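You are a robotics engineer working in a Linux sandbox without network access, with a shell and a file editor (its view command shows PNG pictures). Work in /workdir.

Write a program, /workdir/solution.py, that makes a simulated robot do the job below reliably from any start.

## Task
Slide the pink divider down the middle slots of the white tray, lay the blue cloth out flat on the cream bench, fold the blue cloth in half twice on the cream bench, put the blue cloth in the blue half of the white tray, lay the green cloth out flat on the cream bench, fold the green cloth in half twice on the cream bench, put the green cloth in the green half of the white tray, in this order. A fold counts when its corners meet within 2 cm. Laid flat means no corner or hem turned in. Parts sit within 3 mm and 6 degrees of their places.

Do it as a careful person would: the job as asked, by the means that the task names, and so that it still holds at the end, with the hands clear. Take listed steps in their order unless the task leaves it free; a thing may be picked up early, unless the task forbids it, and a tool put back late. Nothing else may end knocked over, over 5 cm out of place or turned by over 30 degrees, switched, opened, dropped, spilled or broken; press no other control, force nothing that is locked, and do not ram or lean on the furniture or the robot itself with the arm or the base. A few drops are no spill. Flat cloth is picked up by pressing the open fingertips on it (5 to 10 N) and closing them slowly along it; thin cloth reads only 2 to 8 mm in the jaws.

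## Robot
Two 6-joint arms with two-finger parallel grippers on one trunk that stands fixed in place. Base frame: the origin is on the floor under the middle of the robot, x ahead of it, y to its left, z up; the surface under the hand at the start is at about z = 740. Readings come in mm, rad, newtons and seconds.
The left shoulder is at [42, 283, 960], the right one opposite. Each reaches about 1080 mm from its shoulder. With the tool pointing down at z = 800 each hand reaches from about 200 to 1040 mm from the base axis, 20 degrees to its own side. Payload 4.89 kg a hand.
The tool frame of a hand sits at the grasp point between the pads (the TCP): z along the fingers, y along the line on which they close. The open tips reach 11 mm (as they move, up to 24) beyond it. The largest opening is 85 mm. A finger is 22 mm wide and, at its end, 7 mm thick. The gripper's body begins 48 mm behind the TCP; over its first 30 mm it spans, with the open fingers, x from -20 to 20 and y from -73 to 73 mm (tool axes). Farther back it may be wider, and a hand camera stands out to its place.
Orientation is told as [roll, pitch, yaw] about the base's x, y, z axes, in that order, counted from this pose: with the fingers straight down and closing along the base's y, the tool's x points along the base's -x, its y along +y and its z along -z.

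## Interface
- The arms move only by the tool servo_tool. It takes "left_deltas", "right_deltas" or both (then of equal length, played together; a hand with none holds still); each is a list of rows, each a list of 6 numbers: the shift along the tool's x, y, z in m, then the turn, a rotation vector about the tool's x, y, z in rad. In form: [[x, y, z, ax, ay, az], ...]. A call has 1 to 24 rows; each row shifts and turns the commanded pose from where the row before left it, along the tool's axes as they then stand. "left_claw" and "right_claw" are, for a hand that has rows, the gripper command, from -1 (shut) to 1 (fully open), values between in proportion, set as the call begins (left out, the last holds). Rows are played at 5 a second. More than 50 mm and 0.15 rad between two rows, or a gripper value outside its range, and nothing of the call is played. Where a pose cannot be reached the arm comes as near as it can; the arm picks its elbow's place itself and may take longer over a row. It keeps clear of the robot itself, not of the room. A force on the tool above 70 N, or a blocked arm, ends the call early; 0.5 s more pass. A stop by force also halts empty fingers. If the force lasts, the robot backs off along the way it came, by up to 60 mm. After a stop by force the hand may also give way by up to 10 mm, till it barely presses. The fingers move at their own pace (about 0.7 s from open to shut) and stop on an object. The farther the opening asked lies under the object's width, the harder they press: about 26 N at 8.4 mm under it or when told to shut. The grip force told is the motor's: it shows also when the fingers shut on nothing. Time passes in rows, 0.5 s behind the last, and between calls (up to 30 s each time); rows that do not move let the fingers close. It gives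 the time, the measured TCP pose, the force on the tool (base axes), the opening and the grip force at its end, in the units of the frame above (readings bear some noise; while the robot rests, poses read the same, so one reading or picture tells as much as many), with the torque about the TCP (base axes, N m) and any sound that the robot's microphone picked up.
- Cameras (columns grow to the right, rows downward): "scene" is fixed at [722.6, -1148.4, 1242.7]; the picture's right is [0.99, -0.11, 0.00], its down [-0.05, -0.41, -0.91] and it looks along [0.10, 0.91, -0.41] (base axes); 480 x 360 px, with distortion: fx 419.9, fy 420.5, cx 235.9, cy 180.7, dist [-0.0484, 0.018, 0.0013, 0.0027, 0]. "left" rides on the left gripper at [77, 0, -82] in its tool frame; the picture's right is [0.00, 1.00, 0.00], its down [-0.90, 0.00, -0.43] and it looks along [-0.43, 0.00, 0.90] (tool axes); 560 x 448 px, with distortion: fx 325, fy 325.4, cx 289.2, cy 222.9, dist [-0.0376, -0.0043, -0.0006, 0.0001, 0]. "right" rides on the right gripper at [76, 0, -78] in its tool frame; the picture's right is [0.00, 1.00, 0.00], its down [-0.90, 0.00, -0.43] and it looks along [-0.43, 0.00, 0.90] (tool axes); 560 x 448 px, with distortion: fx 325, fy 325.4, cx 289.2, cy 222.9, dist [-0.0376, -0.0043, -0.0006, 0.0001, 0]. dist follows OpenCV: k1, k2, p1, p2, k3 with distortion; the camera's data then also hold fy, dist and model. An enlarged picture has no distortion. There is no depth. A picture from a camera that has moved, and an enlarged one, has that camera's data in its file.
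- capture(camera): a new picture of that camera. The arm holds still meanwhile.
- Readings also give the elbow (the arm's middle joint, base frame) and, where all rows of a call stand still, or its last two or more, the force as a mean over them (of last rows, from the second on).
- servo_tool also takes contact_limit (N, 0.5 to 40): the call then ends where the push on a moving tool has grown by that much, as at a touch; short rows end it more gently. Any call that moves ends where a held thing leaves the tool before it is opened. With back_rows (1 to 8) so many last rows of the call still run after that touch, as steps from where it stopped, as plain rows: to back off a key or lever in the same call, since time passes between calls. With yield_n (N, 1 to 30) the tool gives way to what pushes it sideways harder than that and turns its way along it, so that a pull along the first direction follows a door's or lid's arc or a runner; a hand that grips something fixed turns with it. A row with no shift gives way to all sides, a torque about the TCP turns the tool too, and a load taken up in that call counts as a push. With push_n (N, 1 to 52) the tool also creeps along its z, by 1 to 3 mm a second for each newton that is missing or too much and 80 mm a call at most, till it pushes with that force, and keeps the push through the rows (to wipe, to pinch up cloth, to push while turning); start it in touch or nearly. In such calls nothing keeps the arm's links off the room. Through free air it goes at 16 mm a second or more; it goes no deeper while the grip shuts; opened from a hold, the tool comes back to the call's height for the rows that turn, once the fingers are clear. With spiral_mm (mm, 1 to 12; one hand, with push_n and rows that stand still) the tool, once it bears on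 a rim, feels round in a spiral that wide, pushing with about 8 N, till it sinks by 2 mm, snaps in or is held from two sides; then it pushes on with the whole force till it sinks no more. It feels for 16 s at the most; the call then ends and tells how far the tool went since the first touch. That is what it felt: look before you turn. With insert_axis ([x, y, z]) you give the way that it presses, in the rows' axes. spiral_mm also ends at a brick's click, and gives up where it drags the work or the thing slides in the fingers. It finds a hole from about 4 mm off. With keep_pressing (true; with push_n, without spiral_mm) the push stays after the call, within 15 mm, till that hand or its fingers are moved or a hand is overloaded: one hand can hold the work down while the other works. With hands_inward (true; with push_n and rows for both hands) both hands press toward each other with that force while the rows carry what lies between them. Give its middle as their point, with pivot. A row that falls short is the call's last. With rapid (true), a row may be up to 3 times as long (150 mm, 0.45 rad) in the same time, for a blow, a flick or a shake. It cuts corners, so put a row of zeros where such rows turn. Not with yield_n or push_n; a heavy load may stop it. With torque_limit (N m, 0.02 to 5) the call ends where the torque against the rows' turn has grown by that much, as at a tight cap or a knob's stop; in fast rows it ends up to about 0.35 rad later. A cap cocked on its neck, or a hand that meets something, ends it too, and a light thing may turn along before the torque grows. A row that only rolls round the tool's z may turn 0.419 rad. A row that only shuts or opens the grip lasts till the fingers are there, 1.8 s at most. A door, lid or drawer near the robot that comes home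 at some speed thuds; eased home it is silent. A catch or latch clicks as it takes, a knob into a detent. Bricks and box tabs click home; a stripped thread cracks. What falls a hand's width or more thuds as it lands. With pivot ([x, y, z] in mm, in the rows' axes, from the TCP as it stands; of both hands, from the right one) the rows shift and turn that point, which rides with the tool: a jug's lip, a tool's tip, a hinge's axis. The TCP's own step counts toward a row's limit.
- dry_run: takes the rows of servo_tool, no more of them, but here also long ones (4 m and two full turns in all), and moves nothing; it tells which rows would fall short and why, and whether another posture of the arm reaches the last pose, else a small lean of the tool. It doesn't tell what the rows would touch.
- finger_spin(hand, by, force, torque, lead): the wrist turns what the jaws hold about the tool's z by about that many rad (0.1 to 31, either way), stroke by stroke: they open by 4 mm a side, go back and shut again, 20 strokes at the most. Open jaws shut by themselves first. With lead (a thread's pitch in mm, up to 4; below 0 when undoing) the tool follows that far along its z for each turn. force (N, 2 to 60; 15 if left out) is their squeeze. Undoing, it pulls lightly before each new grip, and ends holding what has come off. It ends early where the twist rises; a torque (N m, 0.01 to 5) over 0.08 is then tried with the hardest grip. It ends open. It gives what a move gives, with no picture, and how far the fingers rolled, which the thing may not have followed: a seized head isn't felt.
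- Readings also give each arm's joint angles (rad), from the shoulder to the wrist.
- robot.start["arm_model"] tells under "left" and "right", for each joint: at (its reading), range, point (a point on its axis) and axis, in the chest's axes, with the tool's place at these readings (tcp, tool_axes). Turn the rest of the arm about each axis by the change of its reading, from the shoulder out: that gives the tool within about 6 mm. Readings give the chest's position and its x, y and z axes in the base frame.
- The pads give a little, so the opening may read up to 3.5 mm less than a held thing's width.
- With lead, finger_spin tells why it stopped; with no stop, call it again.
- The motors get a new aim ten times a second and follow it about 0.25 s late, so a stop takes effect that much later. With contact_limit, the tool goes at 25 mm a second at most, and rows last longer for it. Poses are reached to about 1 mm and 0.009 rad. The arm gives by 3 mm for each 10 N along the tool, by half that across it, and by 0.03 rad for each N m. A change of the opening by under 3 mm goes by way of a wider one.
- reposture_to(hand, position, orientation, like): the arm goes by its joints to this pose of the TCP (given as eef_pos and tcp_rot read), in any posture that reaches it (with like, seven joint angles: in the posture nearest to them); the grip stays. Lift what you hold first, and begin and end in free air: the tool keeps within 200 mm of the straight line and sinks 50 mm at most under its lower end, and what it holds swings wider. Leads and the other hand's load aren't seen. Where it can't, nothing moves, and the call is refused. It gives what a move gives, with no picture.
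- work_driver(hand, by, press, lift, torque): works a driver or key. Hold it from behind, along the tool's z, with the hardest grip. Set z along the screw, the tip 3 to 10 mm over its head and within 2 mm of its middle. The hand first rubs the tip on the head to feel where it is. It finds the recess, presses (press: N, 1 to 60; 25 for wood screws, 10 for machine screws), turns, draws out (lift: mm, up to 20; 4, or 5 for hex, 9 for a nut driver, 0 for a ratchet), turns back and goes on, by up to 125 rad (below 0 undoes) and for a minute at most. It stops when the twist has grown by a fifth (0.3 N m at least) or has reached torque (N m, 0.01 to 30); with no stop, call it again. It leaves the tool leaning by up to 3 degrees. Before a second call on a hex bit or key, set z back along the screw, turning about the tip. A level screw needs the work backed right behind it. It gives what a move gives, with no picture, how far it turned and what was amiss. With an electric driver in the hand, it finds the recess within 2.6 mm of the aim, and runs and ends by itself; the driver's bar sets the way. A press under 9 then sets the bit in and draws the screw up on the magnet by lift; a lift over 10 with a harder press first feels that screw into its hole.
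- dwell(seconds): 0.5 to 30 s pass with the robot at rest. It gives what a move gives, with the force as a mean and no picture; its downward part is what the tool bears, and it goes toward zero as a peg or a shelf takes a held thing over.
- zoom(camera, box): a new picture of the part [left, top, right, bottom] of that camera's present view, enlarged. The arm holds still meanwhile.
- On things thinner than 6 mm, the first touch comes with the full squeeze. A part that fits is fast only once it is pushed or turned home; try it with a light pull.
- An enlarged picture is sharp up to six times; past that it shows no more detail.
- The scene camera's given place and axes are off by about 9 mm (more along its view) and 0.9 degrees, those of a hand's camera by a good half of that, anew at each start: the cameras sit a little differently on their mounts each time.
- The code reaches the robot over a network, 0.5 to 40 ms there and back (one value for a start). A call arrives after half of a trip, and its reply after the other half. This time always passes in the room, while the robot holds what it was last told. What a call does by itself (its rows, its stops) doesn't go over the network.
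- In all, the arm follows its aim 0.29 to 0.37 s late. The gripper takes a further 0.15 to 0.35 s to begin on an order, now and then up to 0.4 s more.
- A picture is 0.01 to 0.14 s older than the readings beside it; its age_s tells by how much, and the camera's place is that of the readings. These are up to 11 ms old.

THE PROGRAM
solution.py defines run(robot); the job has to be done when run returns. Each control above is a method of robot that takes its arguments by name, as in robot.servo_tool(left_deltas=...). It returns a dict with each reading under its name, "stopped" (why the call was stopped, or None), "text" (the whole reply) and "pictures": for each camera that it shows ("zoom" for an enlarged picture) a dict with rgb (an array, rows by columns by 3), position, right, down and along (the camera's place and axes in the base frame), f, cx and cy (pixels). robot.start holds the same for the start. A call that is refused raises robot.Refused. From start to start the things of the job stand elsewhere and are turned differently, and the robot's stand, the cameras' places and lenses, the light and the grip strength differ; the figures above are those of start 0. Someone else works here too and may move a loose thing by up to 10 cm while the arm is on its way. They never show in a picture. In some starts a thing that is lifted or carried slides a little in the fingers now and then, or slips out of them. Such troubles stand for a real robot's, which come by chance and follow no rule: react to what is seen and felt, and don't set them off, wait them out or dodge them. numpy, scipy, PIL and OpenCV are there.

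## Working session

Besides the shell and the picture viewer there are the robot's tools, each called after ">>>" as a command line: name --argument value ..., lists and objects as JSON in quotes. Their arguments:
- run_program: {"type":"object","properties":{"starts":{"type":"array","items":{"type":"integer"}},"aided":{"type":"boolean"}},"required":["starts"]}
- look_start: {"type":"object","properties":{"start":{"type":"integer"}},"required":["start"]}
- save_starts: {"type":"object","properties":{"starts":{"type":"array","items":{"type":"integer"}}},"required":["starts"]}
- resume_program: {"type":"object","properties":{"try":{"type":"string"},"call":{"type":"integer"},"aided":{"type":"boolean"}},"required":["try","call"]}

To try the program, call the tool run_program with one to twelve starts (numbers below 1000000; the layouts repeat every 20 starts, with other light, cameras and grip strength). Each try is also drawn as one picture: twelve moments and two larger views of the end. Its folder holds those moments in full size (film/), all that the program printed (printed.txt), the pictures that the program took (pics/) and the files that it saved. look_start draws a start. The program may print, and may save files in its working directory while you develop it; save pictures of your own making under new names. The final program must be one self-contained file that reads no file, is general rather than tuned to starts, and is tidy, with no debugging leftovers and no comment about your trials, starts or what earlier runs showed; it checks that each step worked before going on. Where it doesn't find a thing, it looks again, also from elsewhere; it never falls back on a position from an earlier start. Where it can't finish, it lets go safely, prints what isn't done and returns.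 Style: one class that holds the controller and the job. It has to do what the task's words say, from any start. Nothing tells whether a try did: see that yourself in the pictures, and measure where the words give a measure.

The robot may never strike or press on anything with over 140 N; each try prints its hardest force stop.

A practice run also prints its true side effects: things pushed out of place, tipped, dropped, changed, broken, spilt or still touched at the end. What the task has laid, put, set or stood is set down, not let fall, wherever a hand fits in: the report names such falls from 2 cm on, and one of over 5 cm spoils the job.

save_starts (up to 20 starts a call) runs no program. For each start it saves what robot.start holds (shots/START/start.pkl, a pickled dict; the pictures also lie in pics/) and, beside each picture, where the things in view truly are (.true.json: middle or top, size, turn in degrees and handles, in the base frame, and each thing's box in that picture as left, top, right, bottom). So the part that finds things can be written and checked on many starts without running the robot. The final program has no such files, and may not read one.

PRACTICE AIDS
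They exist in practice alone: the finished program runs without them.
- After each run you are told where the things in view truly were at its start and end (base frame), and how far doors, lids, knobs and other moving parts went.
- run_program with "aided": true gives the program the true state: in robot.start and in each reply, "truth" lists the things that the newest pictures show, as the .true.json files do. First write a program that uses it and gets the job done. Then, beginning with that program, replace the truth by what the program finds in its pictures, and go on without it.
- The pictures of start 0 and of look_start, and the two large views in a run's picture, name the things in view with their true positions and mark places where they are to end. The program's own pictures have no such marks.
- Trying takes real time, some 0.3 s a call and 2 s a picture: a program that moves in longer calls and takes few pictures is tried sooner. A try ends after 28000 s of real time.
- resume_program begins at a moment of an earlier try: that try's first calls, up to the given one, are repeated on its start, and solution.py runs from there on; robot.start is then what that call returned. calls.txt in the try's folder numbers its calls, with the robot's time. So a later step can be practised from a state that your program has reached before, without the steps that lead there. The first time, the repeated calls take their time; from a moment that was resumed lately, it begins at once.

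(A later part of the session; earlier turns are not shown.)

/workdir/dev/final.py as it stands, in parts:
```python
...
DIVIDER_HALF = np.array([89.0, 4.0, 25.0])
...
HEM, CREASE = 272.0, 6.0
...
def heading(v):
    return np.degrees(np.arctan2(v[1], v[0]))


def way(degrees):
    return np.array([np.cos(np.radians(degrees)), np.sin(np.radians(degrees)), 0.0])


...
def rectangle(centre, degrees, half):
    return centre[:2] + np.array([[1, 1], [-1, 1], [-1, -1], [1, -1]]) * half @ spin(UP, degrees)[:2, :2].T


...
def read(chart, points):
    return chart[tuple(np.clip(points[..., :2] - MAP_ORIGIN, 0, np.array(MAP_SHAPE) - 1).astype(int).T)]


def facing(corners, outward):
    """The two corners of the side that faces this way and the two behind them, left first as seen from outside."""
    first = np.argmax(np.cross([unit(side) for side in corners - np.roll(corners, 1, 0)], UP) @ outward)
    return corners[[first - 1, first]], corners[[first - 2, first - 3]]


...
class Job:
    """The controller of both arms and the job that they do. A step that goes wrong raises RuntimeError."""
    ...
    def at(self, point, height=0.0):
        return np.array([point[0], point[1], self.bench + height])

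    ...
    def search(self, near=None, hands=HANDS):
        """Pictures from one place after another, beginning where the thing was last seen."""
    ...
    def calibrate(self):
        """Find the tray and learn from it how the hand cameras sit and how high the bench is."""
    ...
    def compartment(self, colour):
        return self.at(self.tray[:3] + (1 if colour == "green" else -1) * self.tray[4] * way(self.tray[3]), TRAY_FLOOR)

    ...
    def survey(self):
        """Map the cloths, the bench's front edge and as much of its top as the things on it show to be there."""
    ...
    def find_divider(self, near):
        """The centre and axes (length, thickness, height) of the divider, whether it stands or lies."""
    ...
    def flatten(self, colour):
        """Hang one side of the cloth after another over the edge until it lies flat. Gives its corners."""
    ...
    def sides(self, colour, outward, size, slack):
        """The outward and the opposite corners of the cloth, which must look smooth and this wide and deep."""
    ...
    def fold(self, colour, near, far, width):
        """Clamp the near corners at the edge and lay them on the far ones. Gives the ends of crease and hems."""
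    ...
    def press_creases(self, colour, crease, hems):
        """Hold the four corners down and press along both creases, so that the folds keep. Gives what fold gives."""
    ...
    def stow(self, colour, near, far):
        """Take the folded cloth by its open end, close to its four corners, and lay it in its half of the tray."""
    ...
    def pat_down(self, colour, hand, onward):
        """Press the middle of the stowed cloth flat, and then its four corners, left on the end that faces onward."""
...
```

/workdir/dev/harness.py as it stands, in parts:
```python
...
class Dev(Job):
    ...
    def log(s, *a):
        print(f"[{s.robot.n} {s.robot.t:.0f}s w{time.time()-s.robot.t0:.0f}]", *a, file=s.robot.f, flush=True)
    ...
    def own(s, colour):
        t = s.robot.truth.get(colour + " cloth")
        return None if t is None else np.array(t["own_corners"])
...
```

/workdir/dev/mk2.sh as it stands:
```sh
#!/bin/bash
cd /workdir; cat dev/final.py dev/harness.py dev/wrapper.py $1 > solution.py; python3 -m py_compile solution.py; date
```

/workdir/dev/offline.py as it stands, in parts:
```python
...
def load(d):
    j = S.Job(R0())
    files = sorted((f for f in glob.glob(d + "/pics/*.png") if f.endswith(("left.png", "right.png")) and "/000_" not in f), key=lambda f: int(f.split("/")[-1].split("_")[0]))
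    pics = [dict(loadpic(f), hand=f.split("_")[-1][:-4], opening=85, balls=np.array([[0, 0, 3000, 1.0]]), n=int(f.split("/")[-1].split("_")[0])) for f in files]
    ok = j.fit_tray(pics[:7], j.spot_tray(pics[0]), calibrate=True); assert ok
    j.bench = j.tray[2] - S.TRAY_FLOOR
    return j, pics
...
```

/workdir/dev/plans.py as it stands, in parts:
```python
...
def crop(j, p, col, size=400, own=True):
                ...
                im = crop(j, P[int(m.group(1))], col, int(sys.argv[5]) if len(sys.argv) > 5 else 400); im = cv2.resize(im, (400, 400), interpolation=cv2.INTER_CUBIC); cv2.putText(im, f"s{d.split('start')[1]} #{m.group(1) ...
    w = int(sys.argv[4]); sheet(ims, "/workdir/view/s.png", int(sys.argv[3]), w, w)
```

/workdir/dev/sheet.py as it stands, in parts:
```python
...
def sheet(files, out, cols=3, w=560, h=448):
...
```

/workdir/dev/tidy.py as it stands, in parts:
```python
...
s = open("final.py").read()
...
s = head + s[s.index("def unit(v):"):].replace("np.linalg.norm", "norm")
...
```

```bash
cd /workdir && cat > dev/g7.py <<'E'
def main(s):
    global STOW_INSET
    s.calibrate()
    near, axes = s.find_divider(None); s.things["stand"] = rectangle(near, heading(axes[:, 0]), DIVIDER_HALF[::2])
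    s.survey(); colour = "blue"
    near, far = facing(s.flatten(colour), -s.inward)
    crease, hems = s.fold(colour, near, far, HEM)
    crease, hems = s.fold(colour, *np.stack([hems, crease], 1), HEM / 2)
    crease, hems = s.press_creases(colour, crease, hems)
    near, far = hems[::-1], crease[::-1]
    s.compartment = lambda c: s.at([600, -60]); s.find_tray = lambda h: None; s.coloured = lambda *a: 1.0; s.pat_down = lambda *a: None
    for k in range(30):
        if time.time() - s.robot.t0 > 2150: break
        STOW_INSET = (45, 36, 27)[(k + s.no) % 3]
        s.log("CYCLE", k, STOW_INSET)
        s.stow(colour, near, far); s.things[colour] = np.c_[rectangle(s.compartment(0), 0, 68), np.full(4, s.bench)]
        s.log("LAID")
        near, far = s.sides(colour, way(90), (138, 134), 22)
        c = s.own(colour)
        if c[:, 2].max() > 752:
            Job.pat_down(s, colour, "right", way(90)); s.log("PATTED"); near, far = s.sides(colour, way(90), (138, 134), 22)
E
dev/mk2.sh dev/g7.py
cat > dev/cyc.py <<'E'
import glob, re, ast, sys, numpy as np, collections
def sp(t): c = np.array(ast.literal_eval(t)); return round(np.linalg.norm(c[:, None] - c, axis=2).max())
V = collections.defaultdict(list)
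for f in sorted(glob.glob(f"/workdir/runs/{sys.argv[1]}_*/log.txt")):
    T = open(f).read(); out = []
    for part in T.split("CYCLE ")[1:]:
        v = " ".join(part.split("\n")[0].split()[1:])
        a = re.search(r"TRUE  (\[\[.*?\]\])", part); b = re.search(r"LAID.*?TRUE look (\[\[.*?\]\]) (\S+) (\S+).*?quad \[(.*?)\] \[.*?\] (\S+)", part, re.S)
        if not (a and b): out.append(f"{v}:?"); continue
        r = sp(a.group(1)), sp(b.group(1)), round(100 * float(b.group(2))), round(float(b.group(3)) - 740), round(min(map(float, b.group(4).split()))), round(min(99, float(b.group(5))))
        V[v].append(r); out.append(f"{v}:{r[0]}>{r[1]}" + (f"/m{r[5]}" if r[5] > 8 else "") + (f"/s{r[4]}" if r[4] < 124 else ""))
    print(f.split("start")[1][:-8], " ".join(out), *[l[-60:] for l in T.split("\n") if "CRASH" in l])
for v, R in sorted(V.items()):
    print(v, len(R), *[f"{n} {np.percentile(c, [0, 25, 50, 75, 90, 100]).round().astype(int).tolist()}" for n, c in zip(("held", "laid", "open", "top", "side", "misfit"), np.array(R).T)])
E
```

```text
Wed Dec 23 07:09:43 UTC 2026
```

>>> run_program --starts '[1000,1001,1004,1005,1006,1007,1009,1010,1011,1012,1013,1014]' --aided true

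```text
start 1000: the program ran to its end; ended at 670 s after 383 calls; force stops 0; side effects: none; picture: runs/076_start1000/film.png
truly, at the start (base frame, mm): pink divider middle [882.0, -98.0, 769.0], turned -117.0 degrees; blue cloth middle [591.0, 192.0, 758.0], its own corners [[541.0, 289.0, 742.0], [538.0, 195.0, 741.0], [585.0, 93.0, 741.0], [669.0, 233.0, 742.0]], 31% lying open; cream bench top [768.0, -76.0, 740.0], turned -90.0 degrees; blue half of the white tray top [582.0, -386.0, 743.0], turned -90.0 degrees; green cloth middle [808.0, 244.0, 755.0], its own corners [[793.0, 214.0, 745.0], [809.0, 119.0, 741.0], [855.0, 172.0, 741.0], [855.0, 356.0, 741.0]], 37% lying open; green half of the white tray top [774.0, -386.0, 743.0], turned -90.0 degrees; white cloth tray middle [678.0, -386.0, 758.0], turned -90.0 degrees; wooden stand middle [882.0, -98.0, 749.0], turned -117.0 degrees
truly, at the end (base frame, mm): pink divider middle [882.0, -98.0, 769.0], turned -117.0 degrees; blue cloth middle [580.0, -49.0, 748.0], its own corners [[539.0, 24.0, 741.0], [529.0, 12.0, 746.0], [535.0, 22.0, 742.0], [531.0, 23.0, 741.0]], 24% lying open; cream bench top [768.0, -76.0, 740.0], turned -90.0 degrees; blue half of the white tray top [582.0, -386.0, 743.0], turned -90.0 degrees; green cloth middle [808.0, 244.0, 755.0], its own corners [[793.0, 214.0, 745.0], [809.0, 119.0, 741.0], [855.0, 172.0, 741.0], [855.0, 356.0, 741.0]], 37% lying open; green half of the white tray top [774.0, -386.0, 743.0], turned -90.0 degrees; orange club t-shirt middle [671.0, 648.0, 785.0], its own corners (two of the hem, then the upper outer ends) [[630.0, 577.0, 742.0], [657.0, 615.0, 741.0], [790.0, 589.0, 745.0], [702.0, 582.0, 744.0]], the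 middle of its top edge [697.0, 645.0, 841.0], 14% lying open; wooden stand middle [882.0, -98.0, 749.0], turned -117.0 degrees

start 1001: the program ran to its end; ended at 327 s after 206 calls; force stops 0; side effects: none; picture: runs/076_start1001/film.png
truly, at the start (base frame, mm): pink divider middle [885.0, -176.0, 769.0], turned -54.0 degrees; blue cloth middle [591.0, 192.0, 758.0], its own corners [[541.0, 289.0, 742.0], [538.0, 195.0, 741.0], [585.0, 93.0, 741.0], [669.0, 233.0, 742.0]], 31% lying open; cream bench top [768.0, -76.0, 740.0], turned -90.0 degrees; blue half of the white tray top [582.0, -386.0, 743.0], turned -90.0 degrees; green cloth middle [808.0, 244.0, 755.0], its own corners [[793.0, 214.0, 745.0], [809.0, 119.0, 741.0], [855.0, 172.0, 741.0], [855.0, 356.0, 741.0]], 37% lying open; green half of the white tray top [774.0, -386.0, 743.0], turned -90.0 degrees; white cloth tray middle [678.0, -386.0, 758.0], turned -90.0 degrees
truly, at the end (base frame, mm): pink divider middle [885.0, -176.0, 769.0], turned -54.0 degrees; blue cloth middle [584.0, -61.0, 748.0], its own corners [[539.0, 10.0, 742.0], [536.0, 2.0, 747.0], [537.0, 12.0, 746.0], [538.0, 10.0, 743.0]], 21% lying open; cream bench top [768.0, -76.0, 740.0], turned -90.0 degrees; blue half of the white tray top [582.0, -386.0, 743.0], turned -90.0 degrees; green cloth middle [808.0, 244.0, 755.0], its own corners [[793.0, 214.0, 745.0], [809.0, 119.0, 741.0], [855.0, 172.0, 741.0], [855.0, 356.0, 741.0]], 37% lying open; green half of the white tray top [774.0, -386.0, 743.0], turned -90.0 degrees; orange club t-shirt middle [671.0, 648.0, 785.0], its own corners (two of the hem, then the upper outer ends) [[630.0, 577.0, 742.0], [657.0, 615.0, 741.0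], [790.0, 589.0, 745.0], [702.0, 582.0, 744.0]], the middle of its top edge [697.0, 645.0, 841.0], 14% lying open

start 1004: the program ran to its end; ended at 328 s after 206 calls; force stops 0; side effects: none; picture: runs/076_start1004/film.png
truly, at the start (base frame, mm): pink divider middle [907.0, -119.0, 769.0], turned -115.0 degrees; blue cloth middle [591.0, 192.0, 758.0], its own corners [[541.0, 289.0, 742.0], [538.0, 195.0, 741.0], [585.0, 93.0, 741.0], [669.0, 233.0, 742.0]], 31% lying open; cream bench top [768.0, -76.0, 740.0], turned -90.0 degrees; blue half of the white tray top [582.0, -386.0, 743.0], turned -90.0 degrees; green cloth middle [808.0, 244.0, 755.0], its own corners [[793.0, 214.0, 745.0], [809.0, 119.0, 741.0], [855.0, 172.0, 741.0], [855.0, 356.0, 741.0]], 37% lying open; green half of the white tray top [774.0, -386.0, 743.0], turned -90.0 degrees; white cloth tray middle [678.0, -386.0, 758.0], turned -90.0 degrees; wooden stand middle [907.0, -119.0, 749.0], turned -115.0 degrees
truly, at the end (base frame, mm): pink divider middle [907.0, -119.0, 769.0], turned -115.0 degrees; blue cloth middle [584.0, -56.0, 747.0], its own corners [[538.0, 16.0, 747.0], [537.0, 11.0, 744.0], [534.0, 14.0, 741.0], [536.0, 6.0, 745.0]], 23% lying open; cream bench top [768.0, -76.0, 740.0], turned -90.0 degrees; blue half of the white tray top [582.0, -386.0, 743.0], turned -90.0 degrees; green cloth middle [808.0, 244.0, 755.0], its own corners [[793.0, 214.0, 745.0], [809.0, 119.0, 741.0], [855.0, 172.0, 741.0], [855.0, 356.0, 741.0]], 37% lying open; green half of the white tray top [774.0, -386.0, 743.0], turned -90.0 degrees; orange club t-shirt middle [671.0, 648.0, 785.0], its own corners (two of the hem, then the upper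 outer ends) [[630.0, 577.0, 742.0], [657.0, 615.0, 741.0], [790.0, 589.0, 745.0], [702.0, 582.0, 744.0]], the middle of its top edge [697.0, 645.0, 841.0], 14% lying open

start 1005: the program ran to its end; ended at 419 s after 255 calls; force stops 0; side effects: none; picture: runs/076_start1005/film.png
truly, at the start (base frame, mm): pink divider middle [869.0, -150.0, 769.0], turned -118.0 degrees; blue cloth middle [591.0, 192.0, 758.0], its own corners [[541.0, 289.0, 742.0], [538.0, 195.0, 741.0], [585.0, 93.0, 741.0], [669.0, 233.0, 742.0]], 31% lying open; cream bench top [768.0, -76.0, 740.0], turned -90.0 degrees; blue half of the white tray top [582.0, -386.0, 743.0], turned -90.0 degrees; green cloth middle [808.0, 244.0, 755.0], its own corners [[793.0, 214.0, 745.0], [809.0, 119.0, 741.0], [855.0, 172.0, 741.0], [855.0, 356.0, 741.0]], 37% lying open; green half of the white tray top [774.0, -386.0, 743.0], turned -90.0 degrees; white cloth tray middle [678.0, -386.0, 758.0], turned -90.0 degrees; wooden stand middle [869.0, -150.0, 749.0], turned -118.0 degrees
truly, at the end (base frame, mm): pink divider middle [869.0, -150.0, 769.0], turned -118.0 degrees; blue cloth middle [579.0, -56.0, 749.0], its own corners [[533.0, 12.0, 749.0], [536.0, 14.0, 746.0], [543.0, 17.0, 743.0], [532.0, 4.0, 747.0]], 21% lying open; cream bench top [768.0, -76.0, 740.0], turned -90.0 degrees; blue half of the white tray top [582.0, -386.0, 743.0], turned -90.0 degrees; green cloth middle [808.0, 244.0, 755.0], its own corners [[793.0, 214.0, 745.0], [809.0, 119.0, 741.0], [855.0, 172.0, 741.0], [855.0, 356.0, 741.0]], 37% lying open; green half of the white tray top [774.0, -386.0, 743.0], turned -90.0 degrees; orange club t-shirt middle [671.0, 648.0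, 785.0], its own corners (two of the hem, then the upper outer ends) [[630.0, 577.0, 742.0], [657.0, 615.0, 741.0], [790.0, 589.0, 745.0], [702.0, 582.0, 744.0]], the middle of its top edge [697.0, 645.0, 841.0], 14% lying open; wooden stand middle [869.0, -150.0, 749.0], turned -118.0 degrees

start 1006: the program ran to its end; ended at 879 s after 491 calls; force stops 0; side effects: none; picture: runs/076_start1006/film.png
truly, at the start (base frame, mm): pink divider middle [834.0, 20.0, 769.0], turned -71.0 degrees; blue cloth middle [591.0, 192.0, 758.0], its own corners [[541.0, 289.0, 742.0], [538.0, 195.0, 741.0], [585.0, 93.0, 741.0], [669.0, 233.0, 742.0]], 31% lying open; cream bench top [768.0, -76.0, 740.0], turned -90.0 degrees; blue half of the white tray top [582.0, -386.0, 743.0], turned -90.0 degrees; green cloth middle [808.0, 244.0, 755.0], its own corners [[793.0, 214.0, 745.0], [809.0, 119.0, 741.0], [855.0, 172.0, 741.0], [855.0, 356.0, 741.0]], 37% lying open; green half of the white tray top [774.0, -386.0, 743.0], turned -90.0 degrees; white cloth tray middle [678.0, -386.0, 758.0], turned -90.0 degrees; wooden stand middle [834.0, 20.0, 749.0], turned -71.0 degrees
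truly, at the end (base frame, mm): pink divider middle [834.0, 20.0, 769.0], turned -71.0 degrees; blue cloth middle [493.0, -3.0, 747.0], its own corners [[432.0, -58.0, 738.0], [426.0, -54.0, 735.0], [424.0, -54.0, 732.0], [425.0, -42.0, 732.0]], 24% lying open; cream bench top [768.0, -76.0, 740.0], turned -90.0 degrees; blue half of the white tray top [582.0, -386.0, 743.0], turned -90.0 degrees; green cloth middle [808.0, 244.0, 755.0], its own corners [[793.0, 214.0, 745.0], [809.0, 119.0, 741.0], [855.0, 172.0, 741.0], [855.0, 356.0, 741.0]], 37% lying open; green half of the white tray top [774.0, -386.0, 743.0], turned -90.0 degrees; orange club t-shirt middle [671.0, 648.0, 785.0], its own corners (two of the hem, then the upper outer ends) [[630.0, 577.0, 742.0], [657.0, 615.0, 741.0], [790.0, 589.0, 745.0], [702.0, 582.0, 744.0]], the middle of its top edge [697.0, 645.0, 841.0], 14% lying open

start 1007: the program ran to its end; ended at 516 s after 294 calls; force stops 0; side effects: blue wiper is still touched; picture: runs/076_start1007/film.png
truly, at the start (base frame, mm): pink divider middle [902.0, -150.0, 769.0], turned -94.0 degrees; blue cloth middle [591.0, 192.0, 758.0], its own corners [[541.0, 289.0, 742.0], [538.0, 195.0, 741.0], [585.0, 93.0, 741.0], [669.0, 233.0, 742.0]], 31% lying open; cream bench top [768.0, -76.0, 740.0], turned -90.0 degrees; blue half of the white tray top [582.0, -386.0, 743.0], turned -90.0 degrees; green cloth middle [808.0, 244.0, 755.0], its own corners [[793.0, 214.0, 745.0], [809.0, 119.0, 741.0], [855.0, 172.0, 741.0], [855.0, 356.0, 741.0]], 37% lying open; green half of the white tray top [774.0, -386.0, 743.0], turned -90.0 degrees; white cloth tray middle [678.0, -386.0, 758.0], turned -90.0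 degrees
truly, at the end (base frame, mm): pink divider middle [902.0, -150.0, 769.0], turned -94.0 degrees; blue cloth middle [489.0, 1.0, 754.0], its own corners [[438.0, -60.0, 782.0], [446.0, -37.0, 759.0], [449.0, -37.0, 755.0], [447.0, -64.0, 775.0]], 21% lying open; cream bench top [768.0, -76.0, 740.0], turned -90.0 degrees; blue half of the white tray top [582.0, -386.0, 743.0], turned -90.0 degrees; green cloth middle [808.0, 244.0, 755.0], its own corners [[793.0, 214.0, 745.0], [809.0, 119.0, 741.0], [855.0, 172.0, 741.0], [855.0, 356.0, 741.0]], 37% lying open; green half of the white tray top [774.0, -386.0, 743.0], turned -90.0 degrees; orange club t-shirt middle [671.0, 648.0, 785.0], its own corners (two of the hem, then the upper outer ends) [[630.0, 577.0, 742.0], [657.0, 615.0, 741.0], [790.0, 589.0, 745.0], [702.0, 582.0, 744.0]], the middle of its top edge [697.0, 645.0, 841.0], 14% lying open; white cloth tray middle [678.0, -386.0, 758.0], turned -90.0 degrees

start 1009: the program ran to its end; ended at 489 s after 282 calls; force stops 0; side effects: none; picture: runs/076_start1009/film.png
truly, at the start (base frame, mm): pink divider middle [888.0, -93.0, 769.0], turned -53.0 degrees; blue cloth middle [591.0, 192.0, 758.0], its own corners [[541.0, 289.0, 742.0], [538.0, 195.0, 741.0], [585.0, 93.0, 741.0], [669.0, 233.0, 742.0]], 31% lying open; cream bench top [768.0, -76.0, 740.0], turned -90.0 degrees; blue half of the white tray top [582.0, -386.0, 743.0], turned -90.0 degrees; green cloth middle [808.0, 244.0, 755.0], its own corners [[793.0, 214.0, 745.0], [809.0, 119.0, 741.0], [855.0, 172.0, 741.0], [855.0, 356.0, 741.0]], 37% lying open; green half of the white tray top [774.0, -386.0, 743.0], turned -90.0 degrees;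 white cloth tray middle [678.0, -386.0, 758.0], turned -90.0 degrees
truly, at the end (base frame, mm): pink divider middle [888.0, -93.0, 769.0], turned -53.0 degrees; blue cloth middle [588.0, -52.0, 746.0], its own corners [[544.0, 25.0, 741.0], [540.0, 12.0, 741.0], [535.0, 12.0, 744.0], [539.0, 18.0, 743.0]], 24% lying open; cream bench top [768.0, -76.0, 740.0], turned -90.0 degrees; blue half of the white tray top [582.0, -386.0, 743.0], turned -90.0 degrees; green cloth middle [808.0, 244.0, 755.0], its own corners [[793.0, 214.0, 745.0], [809.0, 119.0, 741.0], [855.0, 172.0, 741.0], [855.0, 356.0, 741.0]], 37% lying open; green half of the white tray top [774.0, -386.0, 743.0], turned -90.0 degrees; orange club t-shirt middle [671.0, 648.0, 785.0], its own corners (two of the hem, then the upper outer ends) [[630.0, 577.0, 742.0], [657.0, 615.0, 741.0], [790.0, 589.0, 745.0], [702.0, 582.0, 744.0]], the middle of its top edge [697.0, 645.0, 841.0], 14% lying open; wooden stand middle [888.0, -93.0, 749.0], turned -53.0 degrees

start 1010: the program ran to its end; ended at 328 s after 206 calls; force stops 0; side effects: none; picture: runs/076_start1010/film.png
truly, at the start (base frame, mm): pink divider middle [883.0, 18.0, 769.0], turned -77.0 degrees; blue cloth middle [591.0, 192.0, 758.0], its own corners [[541.0, 289.0, 742.0], [538.0, 195.0, 741.0], [585.0, 93.0, 741.0], [669.0, 233.0, 742.0]], 31% lying open; cream bench top [768.0, -76.0, 740.0], turned -90.0 degrees; blue half of the white tray top [582.0, -386.0, 743.0], turned -90.0 degrees; green cloth middle [808.0, 244.0, 755.0], its own corners [[793.0, 214.0, 745.0], [809.0, 119.0, 741.0], [855.0, 172.0, 741.0], [855.0, 356.0, 741.0]], 37% lying open; green half of the white tray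 top [774.0, -386.0, 743.0], turned -90.0 degrees; wooden stand middle [883.0, 18.0, 749.0], turned -77.0 degrees; white cloth tray middle [678.0, -386.0, 758.0], turned -90.0 degrees
truly, at the end (base frame, mm): pink divider middle [883.0, 18.0, 769.0], turned -77.0 degrees; blue cloth middle [587.0, -57.0, 748.0], its own corners [[534.0, 11.0, 747.0], [537.0, 11.0, 746.0], [532.0, 12.0, 741.0], [535.0, 1.0, 746.0]], 23% lying open; cream bench top [768.0, -76.0, 740.0], turned -90.0 degrees; blue half of the white tray top [582.0, -386.0, 743.0], turned -90.0 degrees; green cloth middle [808.0, 244.0, 755.0], its own corners [[793.0, 214.0, 745.0], [809.0, 119.0, 741.0], [855.0, 172.0, 741.0], [855.0, 356.0, 741.0]], 37% lying open; green half of the white tray top [774.0, -386.0, 743.0], turned -90.0 degrees; orange club t-shirt middle [671.0, 648.0, 785.0], its own corners (two of the hem, then the upper outer ends) [[630.0, 577.0, 742.0], [657.0, 615.0, 741.0], [790.0, 589.0, 745.0], [702.0, 582.0, 744.0]], the middle of its top edge [697.0, 645.0, 841.0], 14% lying open; wooden stand middle [883.0, 18.0, 749.0], turned -77.0 degrees

start 1011: the program ran to its end; ended at 1052 s after 585 calls; force stops 0; side effects: none; picture: runs/076_start1011/film.png
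truly, at the start (base frame, mm): pink divider middle [896.0, -152.0, 769.0], turned -107.0 degrees; blue cloth middle [591.0, 192.0, 758.0], its own corners [[541.0, 289.0, 742.0], [538.0, 195.0, 741.0], [585.0, 93.0, 741.0], [669.0, 233.0, 742.0]], 31% lying open; cream bench top [768.0, -76.0, 740.0], turned -90.0 degrees; blue half of the white tray top [582.0, -386.0, 743.0], turned -90.0 degrees; green cloth middle [808.0, 244.0, 755.0], its own corners [[793.0, 214.0, 745.0], [809.0, 119.0, 741.0], [855.0, 172.0, 741.0], [855.0, 356.0, 741.0]], 37% lying open; green half of the white tray top [774.0, -386.0, 743.0], turned -90.0 degrees; white cloth tray middle [678.0, -386.0, 758.0], turned -90.0 degrees
truly, at the end (base frame, mm): pink divider middle [896.0, -152.0, 769.0], turned -107.0 degrees; blue cloth middle [598.0, -47.0, 748.0], its own corners [[584.0, 28.0, 741.0], [535.0, 4.0, 747.0], [553.0, 23.0, 741.0], [571.0, 29.0, 741.0]], 24% lying open; cream bench top [768.0, -76.0, 740.0], turned -90.0 degrees; blue half of the white tray top [582.0, -386.0, 743.0], turned -90.0 degrees; green cloth middle [808.0, 244.0, 755.0], its own corners [[793.0, 214.0, 745.0], [809.0, 119.0, 741.0], [855.0, 172.0, 741.0], [855.0, 356.0, 741.0]], 37% lying open; green half of the white tray top [774.0, -386.0, 743.0], turned -90.0 degrees; orange club t-shirt middle [671.0, 648.0, 785.0], its own corners (two of the hem, then the upper outer ends) [[630.0, 577.0, 742.0], [657.0, 615.0, 741.0], [790.0, 589.0, 745.0], [702.0, 582.0, 744.0]], the middle of its top edge [697.0, 645.0, 841.0], 14% lying open; wooden stand middle [896.0, -152.0, 749.0], turned -107.0 degrees

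start 1012: the program ran to its end; ended at 372 s after 233 calls; force stops 0; side effects: none; picture: runs/076_start1012/film.png
truly, at the start (base frame, mm): pink divider middle [897.0, -123.0, 769.0], turned -71.0 degrees; blue cloth middle [591.0, 192.0, 758.0], its own corners [[541.0, 289.0, 742.0], [538.0, 195.0, 741.0], [585.0, 93.0, 741.0], [669.0, 233.0, 742.0]], 31% lying open; cream bench top [768.0, -76.0, 740.0], turned -90.0 degrees; blue half of the white tray top [582.0, -386.0, 743.0], turned -90.0 degrees; green cloth middle [808.0, 244.0, 755.0], its own corners [[793.0, 214.0, 745.0], [809.0, 119.0, 741.0], [855.0, 172.0, 741.0], [855.0, 356.0, 741.0]], 37% lying open; green half of the white tray top [774.0, -386.0, 743.0], turned -90.0 degrees; white cloth tray middle [678.0, -386.0, 758.0], turned -90.0 degrees; orange club t-shirt middle [671.0, 648.0, 785.0], its own corners (two of the hem, then the upper outer ends) [[630.0, 577.0, 742.0], [657.0, 615.0, 741.0], [790.0, 589.0, 745.0], [702.0, 582.0, 744.0]], the middle of its top edge [697.0, 645.0, 841.0], 14% lying open
truly, at the end (base frame, mm): pink divider middle [897.0, -123.0, 769.0], turned -71.0 degrees; blue cloth middle [583.0, -60.0, 745.0], its own corners [[537.0, 10.0, 741.0], [532.0, 5.0, 745.0], [534.0, 14.0, 743.0], [535.0, 9.0, 741.0]], 24% lying open; cream bench top [768.0, -76.0, 740.0], turned -90.0 degrees; blue half of the white tray top [582.0, -386.0, 743.0], turned -90.0 degrees; green cloth middle [808.0, 244.0, 755.0], its own corners [[793.0, 214.0, 745.0], [809.0, 119.0, 741.0], [855.0, 172.0, 741.0], [855.0, 356.0, 741.0]], 37% lying open; green half of the white tray top [774.0, -386.0, 743.0], turned -90.0 degrees; orange club t-shirt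 middle [671.0, 648.0, 785.0], its own corners (two of the hem, then the upper outer ends) [[630.0, 577.0, 742.0], [657.0, 615.0, 741.0], [790.0, 589.0, 745.0], [702.0, 582.0, 744.0]], the middle of its top edge [697.0, 645.0, 841.0], 14% lying open; wooden stand middle [897.0, -123.0, 749.0], turned -71.0 degrees

start 1013: the program ran to its end; ended at 1281 s after 727 calls; force stops 0; side effects: none; picture: runs/076_start1013/film.png
truly, at the start (base frame, mm): pink divider middle [865.0, -55.0, 769.0], turned -103.0 degrees; blue cloth middle [591.0, 192.0, 758.0], its own corners [[541.0, 289.0, 742.0], [538.0, 195.0, 741.0], [585.0, 93.0, 741.0], [669.0, 233.0, 742.0]], 31% lying open; cream bench top [768.0, -76.0, 740.0], turned -90.0 degrees; blue half of the white tray top [582.0, -386.0, 743.0], turned -90.0 degrees; green cloth middle [808.0, 244.0, 755.0], its own corners [[793.0, 214.0, 745.0], [809.0, 119.0, 741.0], [855.0, 172.0, 741.0], [855.0, 356.0, 741.0]], 37% lying open; green half of the white tray top [774.0, -386.0, 743.0], turned -90.0 degrees; white cloth tray middle [678.0, -386.0, 758.0], turned -90.0 degrees; orange club t-shirt middle [671.0, 648.0, 785.0], its own corners (two of the hem, then the upper outer ends) [[630.0, 577.0, 742.0], [657.0, 615.0, 741.0], [790.0, 589.0, 745.0], [702.0, 582.0, 744.0]], the middle of its top edge [697.0, 645.0, 841.0], 14% lying open; wooden stand middle [865.0, -55.0, 749.0], turned -103.0 degrees
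truly, at the end (base frame, mm): pink divider middle [865.0, -55.0, 769.0], turned -103.0 degrees; blue cloth middle [590.0, -52.0, 748.0], its own corners [[526.0, -1.0, 741.0], [537.0, 17.0, 741.0], [542.0, 20.0, 741.0], [543.0, 6.0, 741.0]], 25% lying open; cream bench top [768.0, -76.0, 740.0], turned -90.0 degrees; blue half of the white tray top [582.0, -386.0, 743.0], turned -90.0 degrees; green cloth middle [808.0, 244.0, 755.0], its own corners [[793.0, 214.0, 745.0], [809.0, 119.0, 741.0], [855.0, 172.0, 741.0], [855.0, 356.0, 741.0]], 37% lying open; green half of the white tray top [774.0, -386.0, 743.0], turned -90.0 degrees; orange club t-shirt middle [671.0, 648.0, 785.0], its own corners (two of the hem, then the upper outer ends) [[630.0, 577.0, 742.0], [657.0, 615.0, 741.0], [790.0, 589.0, 745.0], [702.0, 582.0, 744.0]], the middle of its top edge [697.0, 645.0, 841.0], 14% lying open; wooden stand middle [865.0, -55.0, 749.0], turned -103.0 degrees

start 1014: the program ran to its end; ended at 1229 s after 674 calls; force stops 0; side effects: blue wiper is still touched; picture: runs/076_start1014/film.png
truly, at the start (base frame, mm): pink divider middle [899.0, -42.0, 769.0], turned -65.0 degrees; blue cloth middle [591.0, 192.0, 758.0], its own corners [[541.0, 289.0, 742.0], [538.0, 195.0, 741.0], [585.0, 93.0, 741.0], [669.0, 233.0, 742.0]], 31% lying open; cream bench top [768.0, -76.0, 740.0], turned -90.0 degrees; blue half of the white tray top [582.0, -386.0, 743.0], turned -90.0 degrees; green cloth middle [808.0, 244.0, 755.0], its own corners [[793.0, 214.0, 745.0], [809.0, 119.0, 741.0], [855.0, 172.0, 741.0], [855.0, 356.0, 741.0]], 37% lying open; green half of the white tray top [774.0, -386.0, 743.0], turned -90.0 degrees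; white cloth tray middle [678.0, -386.0, 758.0], turned -90.0 degrees; orange club t-shirt middle [671.0, 648.0, 785.0], its own corners (two of the hem, then the upper outer ends) [[630.0, 577.0, 742.0], [657.0, 615.0, 741.0], [790.0, 589.0, 745.0], [702.0, 582.0, 744.0]], the middle of its top edge [697.0, 645.0, 841.0], 14% lying open
truly, at the end (base frame, mm): pink divider middle [899.0, -42.0, 769.0], turned -65.0 degrees; blue cloth middle [484.0, -5.0, 745.0], its own corners [[439.0, -67.0, 766.0], [452.0, -61.0, 756.0], [434.0, -53.0, 702.0], [442.0, -42.0, 703.0]], 23% lying open; cream bench top [768.0, -76.0, 740.0], turned -90.0 degrees; blue half of the white tray top [582.0, -386.0, 743.0], turned -90.0 degrees; green cloth middle [808.0, 244.0, 755.0], its own corners [[793.0, 214.0, 745.0], [809.0, 119.0, 741.0], [855.0, 172.0, 741.0], [855.0, 356.0, 741.0]], 37% lying open; green half of the white tray top [774.0, -386.0, 743.0], turned -90.0 degrees; orange club t-shirt middle [671.0, 648.0, 785.0], its own corners (two of the hem, then the upper outer ends) [[630.0, 577.0, 742.0], [657.0, 615.0, 741.0], [790.0, 589.0, 745.0], [702.0, 582.0, 744.0]], the middle of its top edge [697.0, 645.0, 841.0], 14% lying open; white cloth tray middle [678.0, -386.0, 758.0], turned -90.0 degrees
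```

```bash
cd /workdir; python3 dev/cyc.py 076; python3 dev/cyc.py 077; ls runs | tail -2
```

```text
1000 36:17>8 27:7>13/s123 45:13>14 36:13>13 27:8>15/m14/s112 45:10>13/m9/s116 36:9>11/m10/s114 27:9>16/m11/s104  run:1373 RuntimeError('the blue cloth does not lie neatly')
1001 27:10>10/m10/s76  run:1373 RuntimeError('the blue cloth does not lie neatly')
1004 27:10>10/s95  run:1373 RuntimeError('the blue cloth does not lie neatly')
1005 45:16>10 36:17>12 27:9>17/m10/s84  run:1373 RuntimeError('the blue cloth does not lie neatly')
1006 36:9>10 27:10>11/m10/s116 45:10>12/s118 36:14>16/s121 27:16>15/s122 45:14>16 36:18>17 27:20>18/m9 45:19>21 36:21>19 27:19>16/m13/s113 45:15>19/m13/s114 36:? 373 RuntimeError('a layer of the blue cloth is turned back')
1007 27:12>8 45:15>14 36:18>19/s123 27:19>27/m9/s111 45:? 373 RuntimeError('the blue cloth is bunched in the fingers')
1009 36:25>10 27:10>11 45:17>12 36:13>14 27:15>16/s95  run:1373 RuntimeError('the blue cloth does not lie neatly')
1010 27:8>12/m16/s81  run:1373 RuntimeError('the blue cloth does not lie neatly')
1011 45:13>11 36:13>16/s114 27:14>20/s114 45:14>22/m9/s116 36:17>21/m11/s113 27:19>23/m11/s114 45:26>35/m12/s113 36:34>41/m10/s115 27:41>44/m11/s114 45:48>49/m14/s115 36:48>50/m20/s115 27:58>50/m13/s110 45:53>55/m14/s108  run:1373 RuntimeError('the blue cloth does not lie neatly')
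1012 36:18>10 27:11>9/s108  run:1373 RuntimeError('the blue cloth does not lie neatly')
1013 27:10>7/s118 45:18>8 36:11>10 27:10>10 45:12>12 36:13>14 27:13>14 45:14>14 36:13>15 27:13>15 45:17>17 36:17>19/m16/s110 27:16>17/s122 45:18>18 36:15>16 27:15>16 45:15>16 36:13>17 27:14>16/m9/s112 45:23>22/m9/s114 36:21>25/m10/s115 27:22>26/m15/s109  run:1373 RuntimeError('the blue cloth does not lie neatly')
1014 45:15>8 36:11>9 27:12>7 45:11>9 36:10>9 27:11>8 45:11>11 36:11>12 27:12>12 45:12>13 36:12>14 27:12>12/m10/s116 45:13>19/s118 36:16>16 27:14>11 45:16>19/m9/s119 36:20>19/s121 27:21>22/s122 45:23>26/s122 36:26>24/m10/s120 27:? 373 RuntimeError('the blue cloth is bunched in the fingers')
27 34 held [7, 10, 12, 16, 21, 58] laid [7, 11, 15, 17, 25, 50] open [21, 24, 25, 26, 27, 27] top [11, 22, 26, 29, 32, 36] side [76, 110, 116, 127, 134, 136] misfit [3, 5, 8, 10, 13, 16]
36 30 held [9, 13, 16, 18, 25, 48] laid [8, 11, 16, 19, 24, 50] open [24, 25, 26, 27, 27, 28] top [12, 14, 22, 24, 27, 29] side [110, 120, 129, 134, 135, 137] misfit [3, 5, 7, 8, 10, 20]
45 28 held [10, 13, 15, 18, 24, 53] laid [8, 12, 15, 20, 29, 55] open [23, 25, 26, 27, 27, 28] top [13, 15, 20, 25, 28, 35] side [108, 118, 134, 134, 135, 136] misfit [3, 5, 6, 9, 12, 14]
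076_start1013
076_start1014
```

```bash
cd /workdir && python3 - <<'E'
import glob, re, ast, numpy as np
rows = []
for f in sorted(sum((glob.glob(f"/workdir/runs/{k}_*/log.txt") for k in "052 053 059 064 066 068 075".split()), [])):
    L = open(f).read().split("\n")
    for i, l in enumerate(L):
        q = re.search(r"TRUE  (\[\[.*?\]\])", l)
        if q:
            c = np.array(ast.literal_eval(q.group(1)))
            if c[:, 1].max() < -280:
                o = np.array(ast.literal_eval(re.search(r"(\[\[.*?\]\])", L[i - 3]).group(1))); p = np.array(re.search(r"r:\[(.*?)\]", L[i - 1]).group(1).split(), float)
                rows.append((int(c[:, 0].max() - np.median(c[:, 0])), f[14:26], (c - [0, -345, 743]).tolist(), "over", int(454 - o[:, 0].mean()), "inset", int(p[1] - o[:, 1].mean())))
rows.sort(); print([r[0] for r in rows]); [print(*r) for r in rows[-9:]]; print(np.percentile([r[4] for r in rows], [5, 50, 95]), np.percentile([r[6] for r in rows], [5, 50, 95]))
E
grep -h -B7 "m1 \[ 3 19\|m1 \[ 6 19" runs/075_*/log.txt | cut -c1-150; cd dev; cat > t25.py <<'E'
import re
from plans import *
ims = []
for d, col, lo, hi in (("075_start318", "green", 341, 368), ("075_start1008", "green", 497, 512), ("075_start1015", "blue", 0, 0), ("075_start323", "green", 0, 0)):
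    d = "/workdir/runs/" + d; j, pics = load(d)
    if not lo:
        hi = int(re.search(r"\[(\d+) .*m1 \[ . 19", open(d + "/log.txt").read()).group(1)); lo = hi - 29
    sel = [p for p in pics if lo <= p["n"] <= hi and (p["position"][2] > 1150 or p["position"][0] < 480)]
    for p in (sel + sel[-1:] * 4)[:4]:
        if p["position"][2] > 1150: p["truth"] = {}; im = cv2.resize(crop(j, p, col, 330), (420, 420))
        else: im = p["rgb"][:, 56:504, ::-1].copy()
        cv2.putText(im, d[-4:] + " " + str(p["n"]), (3, 24), 0, 0.9, (0, 255, 255), 2); ims.append(im)
sheet(ims, "/workdir/view/s.png", 4, 360, 360)
E
python3 t25.py
```

```text
[150 236s w594] *open 1.0
[159 250s w620]   TRUE look [[435, 137, 732], [448, -132, 723], [704, -141, 741], [701, 130, 741]] 0.98 746.0 [269.5 256.8 271.  266.2]
[159 250s w620] quad [273.  265.5 262.  260.4] [370.2 379.9] 9.5 0
[169 267s w656] pinched l:[461.7 103.  751.7] F[ 0.1 -0.2 -1.1] w1.6 g31.6 r:[ 458.5 -105.2  752.5] F[ 0.1 -0.1  0.7] w1.7 g31.8 
[171 272s w681]   TRUE  [[697, 127, 769], [700, -138, 773], [712, -143, 741], [702, 130, 741]] 0.51 773.0 [265.   34.5 273.2  28.6]
[175 278s w695]   TRUE look [[705, 131, 741], [708, -134, 757], [712, -143, 741], [702, 130, 741]] 0.51 757.0 [265.5  18.8 273.2   3.2]
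[175 278s w695] quad [273.1 270.3 133.9 135.9] [301.6 305.2] 3.9 0
[175 278s w695] *m1 [ 3 19]
--
[483 761s w1865] *open 1.0
[492 774s w1879]   TRUE look [[438, -135, 734], [699, -121, 760], [713, 135, 741], [441, 137, 735]] 0.99 760.0 [262.7 257.1 272.1 272. ]
[492 774s w1879] quad [274.6 262.9 268.  269.9] [381.1 379.2] 6.8 0
[502 789s w1898] pinched l:[463.1 106.4 753. ] F[-0.8  0.3 -0.2] w1.6 g30.5 r:[ 463.7 -103.9  753.3] F[-0.2  0.1 -0.3] w1.7 g31.3 
[504 794s w1912]   TRUE  [[703, -131, 771], [703, -121, 760], [715, 139, 741], [706, 133, 767]] 0.49 771.0 [ 14.9 261.   28.2 264. ]
[510 802s w1923]   TRUE look [[715, -134, 746], [712, -129, 744], [714, 139, 741], [711, 132, 758]] 0.5 758.0 [  6.2 268.   18.6 266.3]
[510 802s w1923] quad [274.2 271.  136.1 135.1] [304.9 304. ] 4.9 0
[510 802s w1923] *m1 [ 6 19]Traceback (most recent call last):
  File "<stdin>", line 10, in <module>
AttributeError: 'NoneType' object has no attribute 'group'
```

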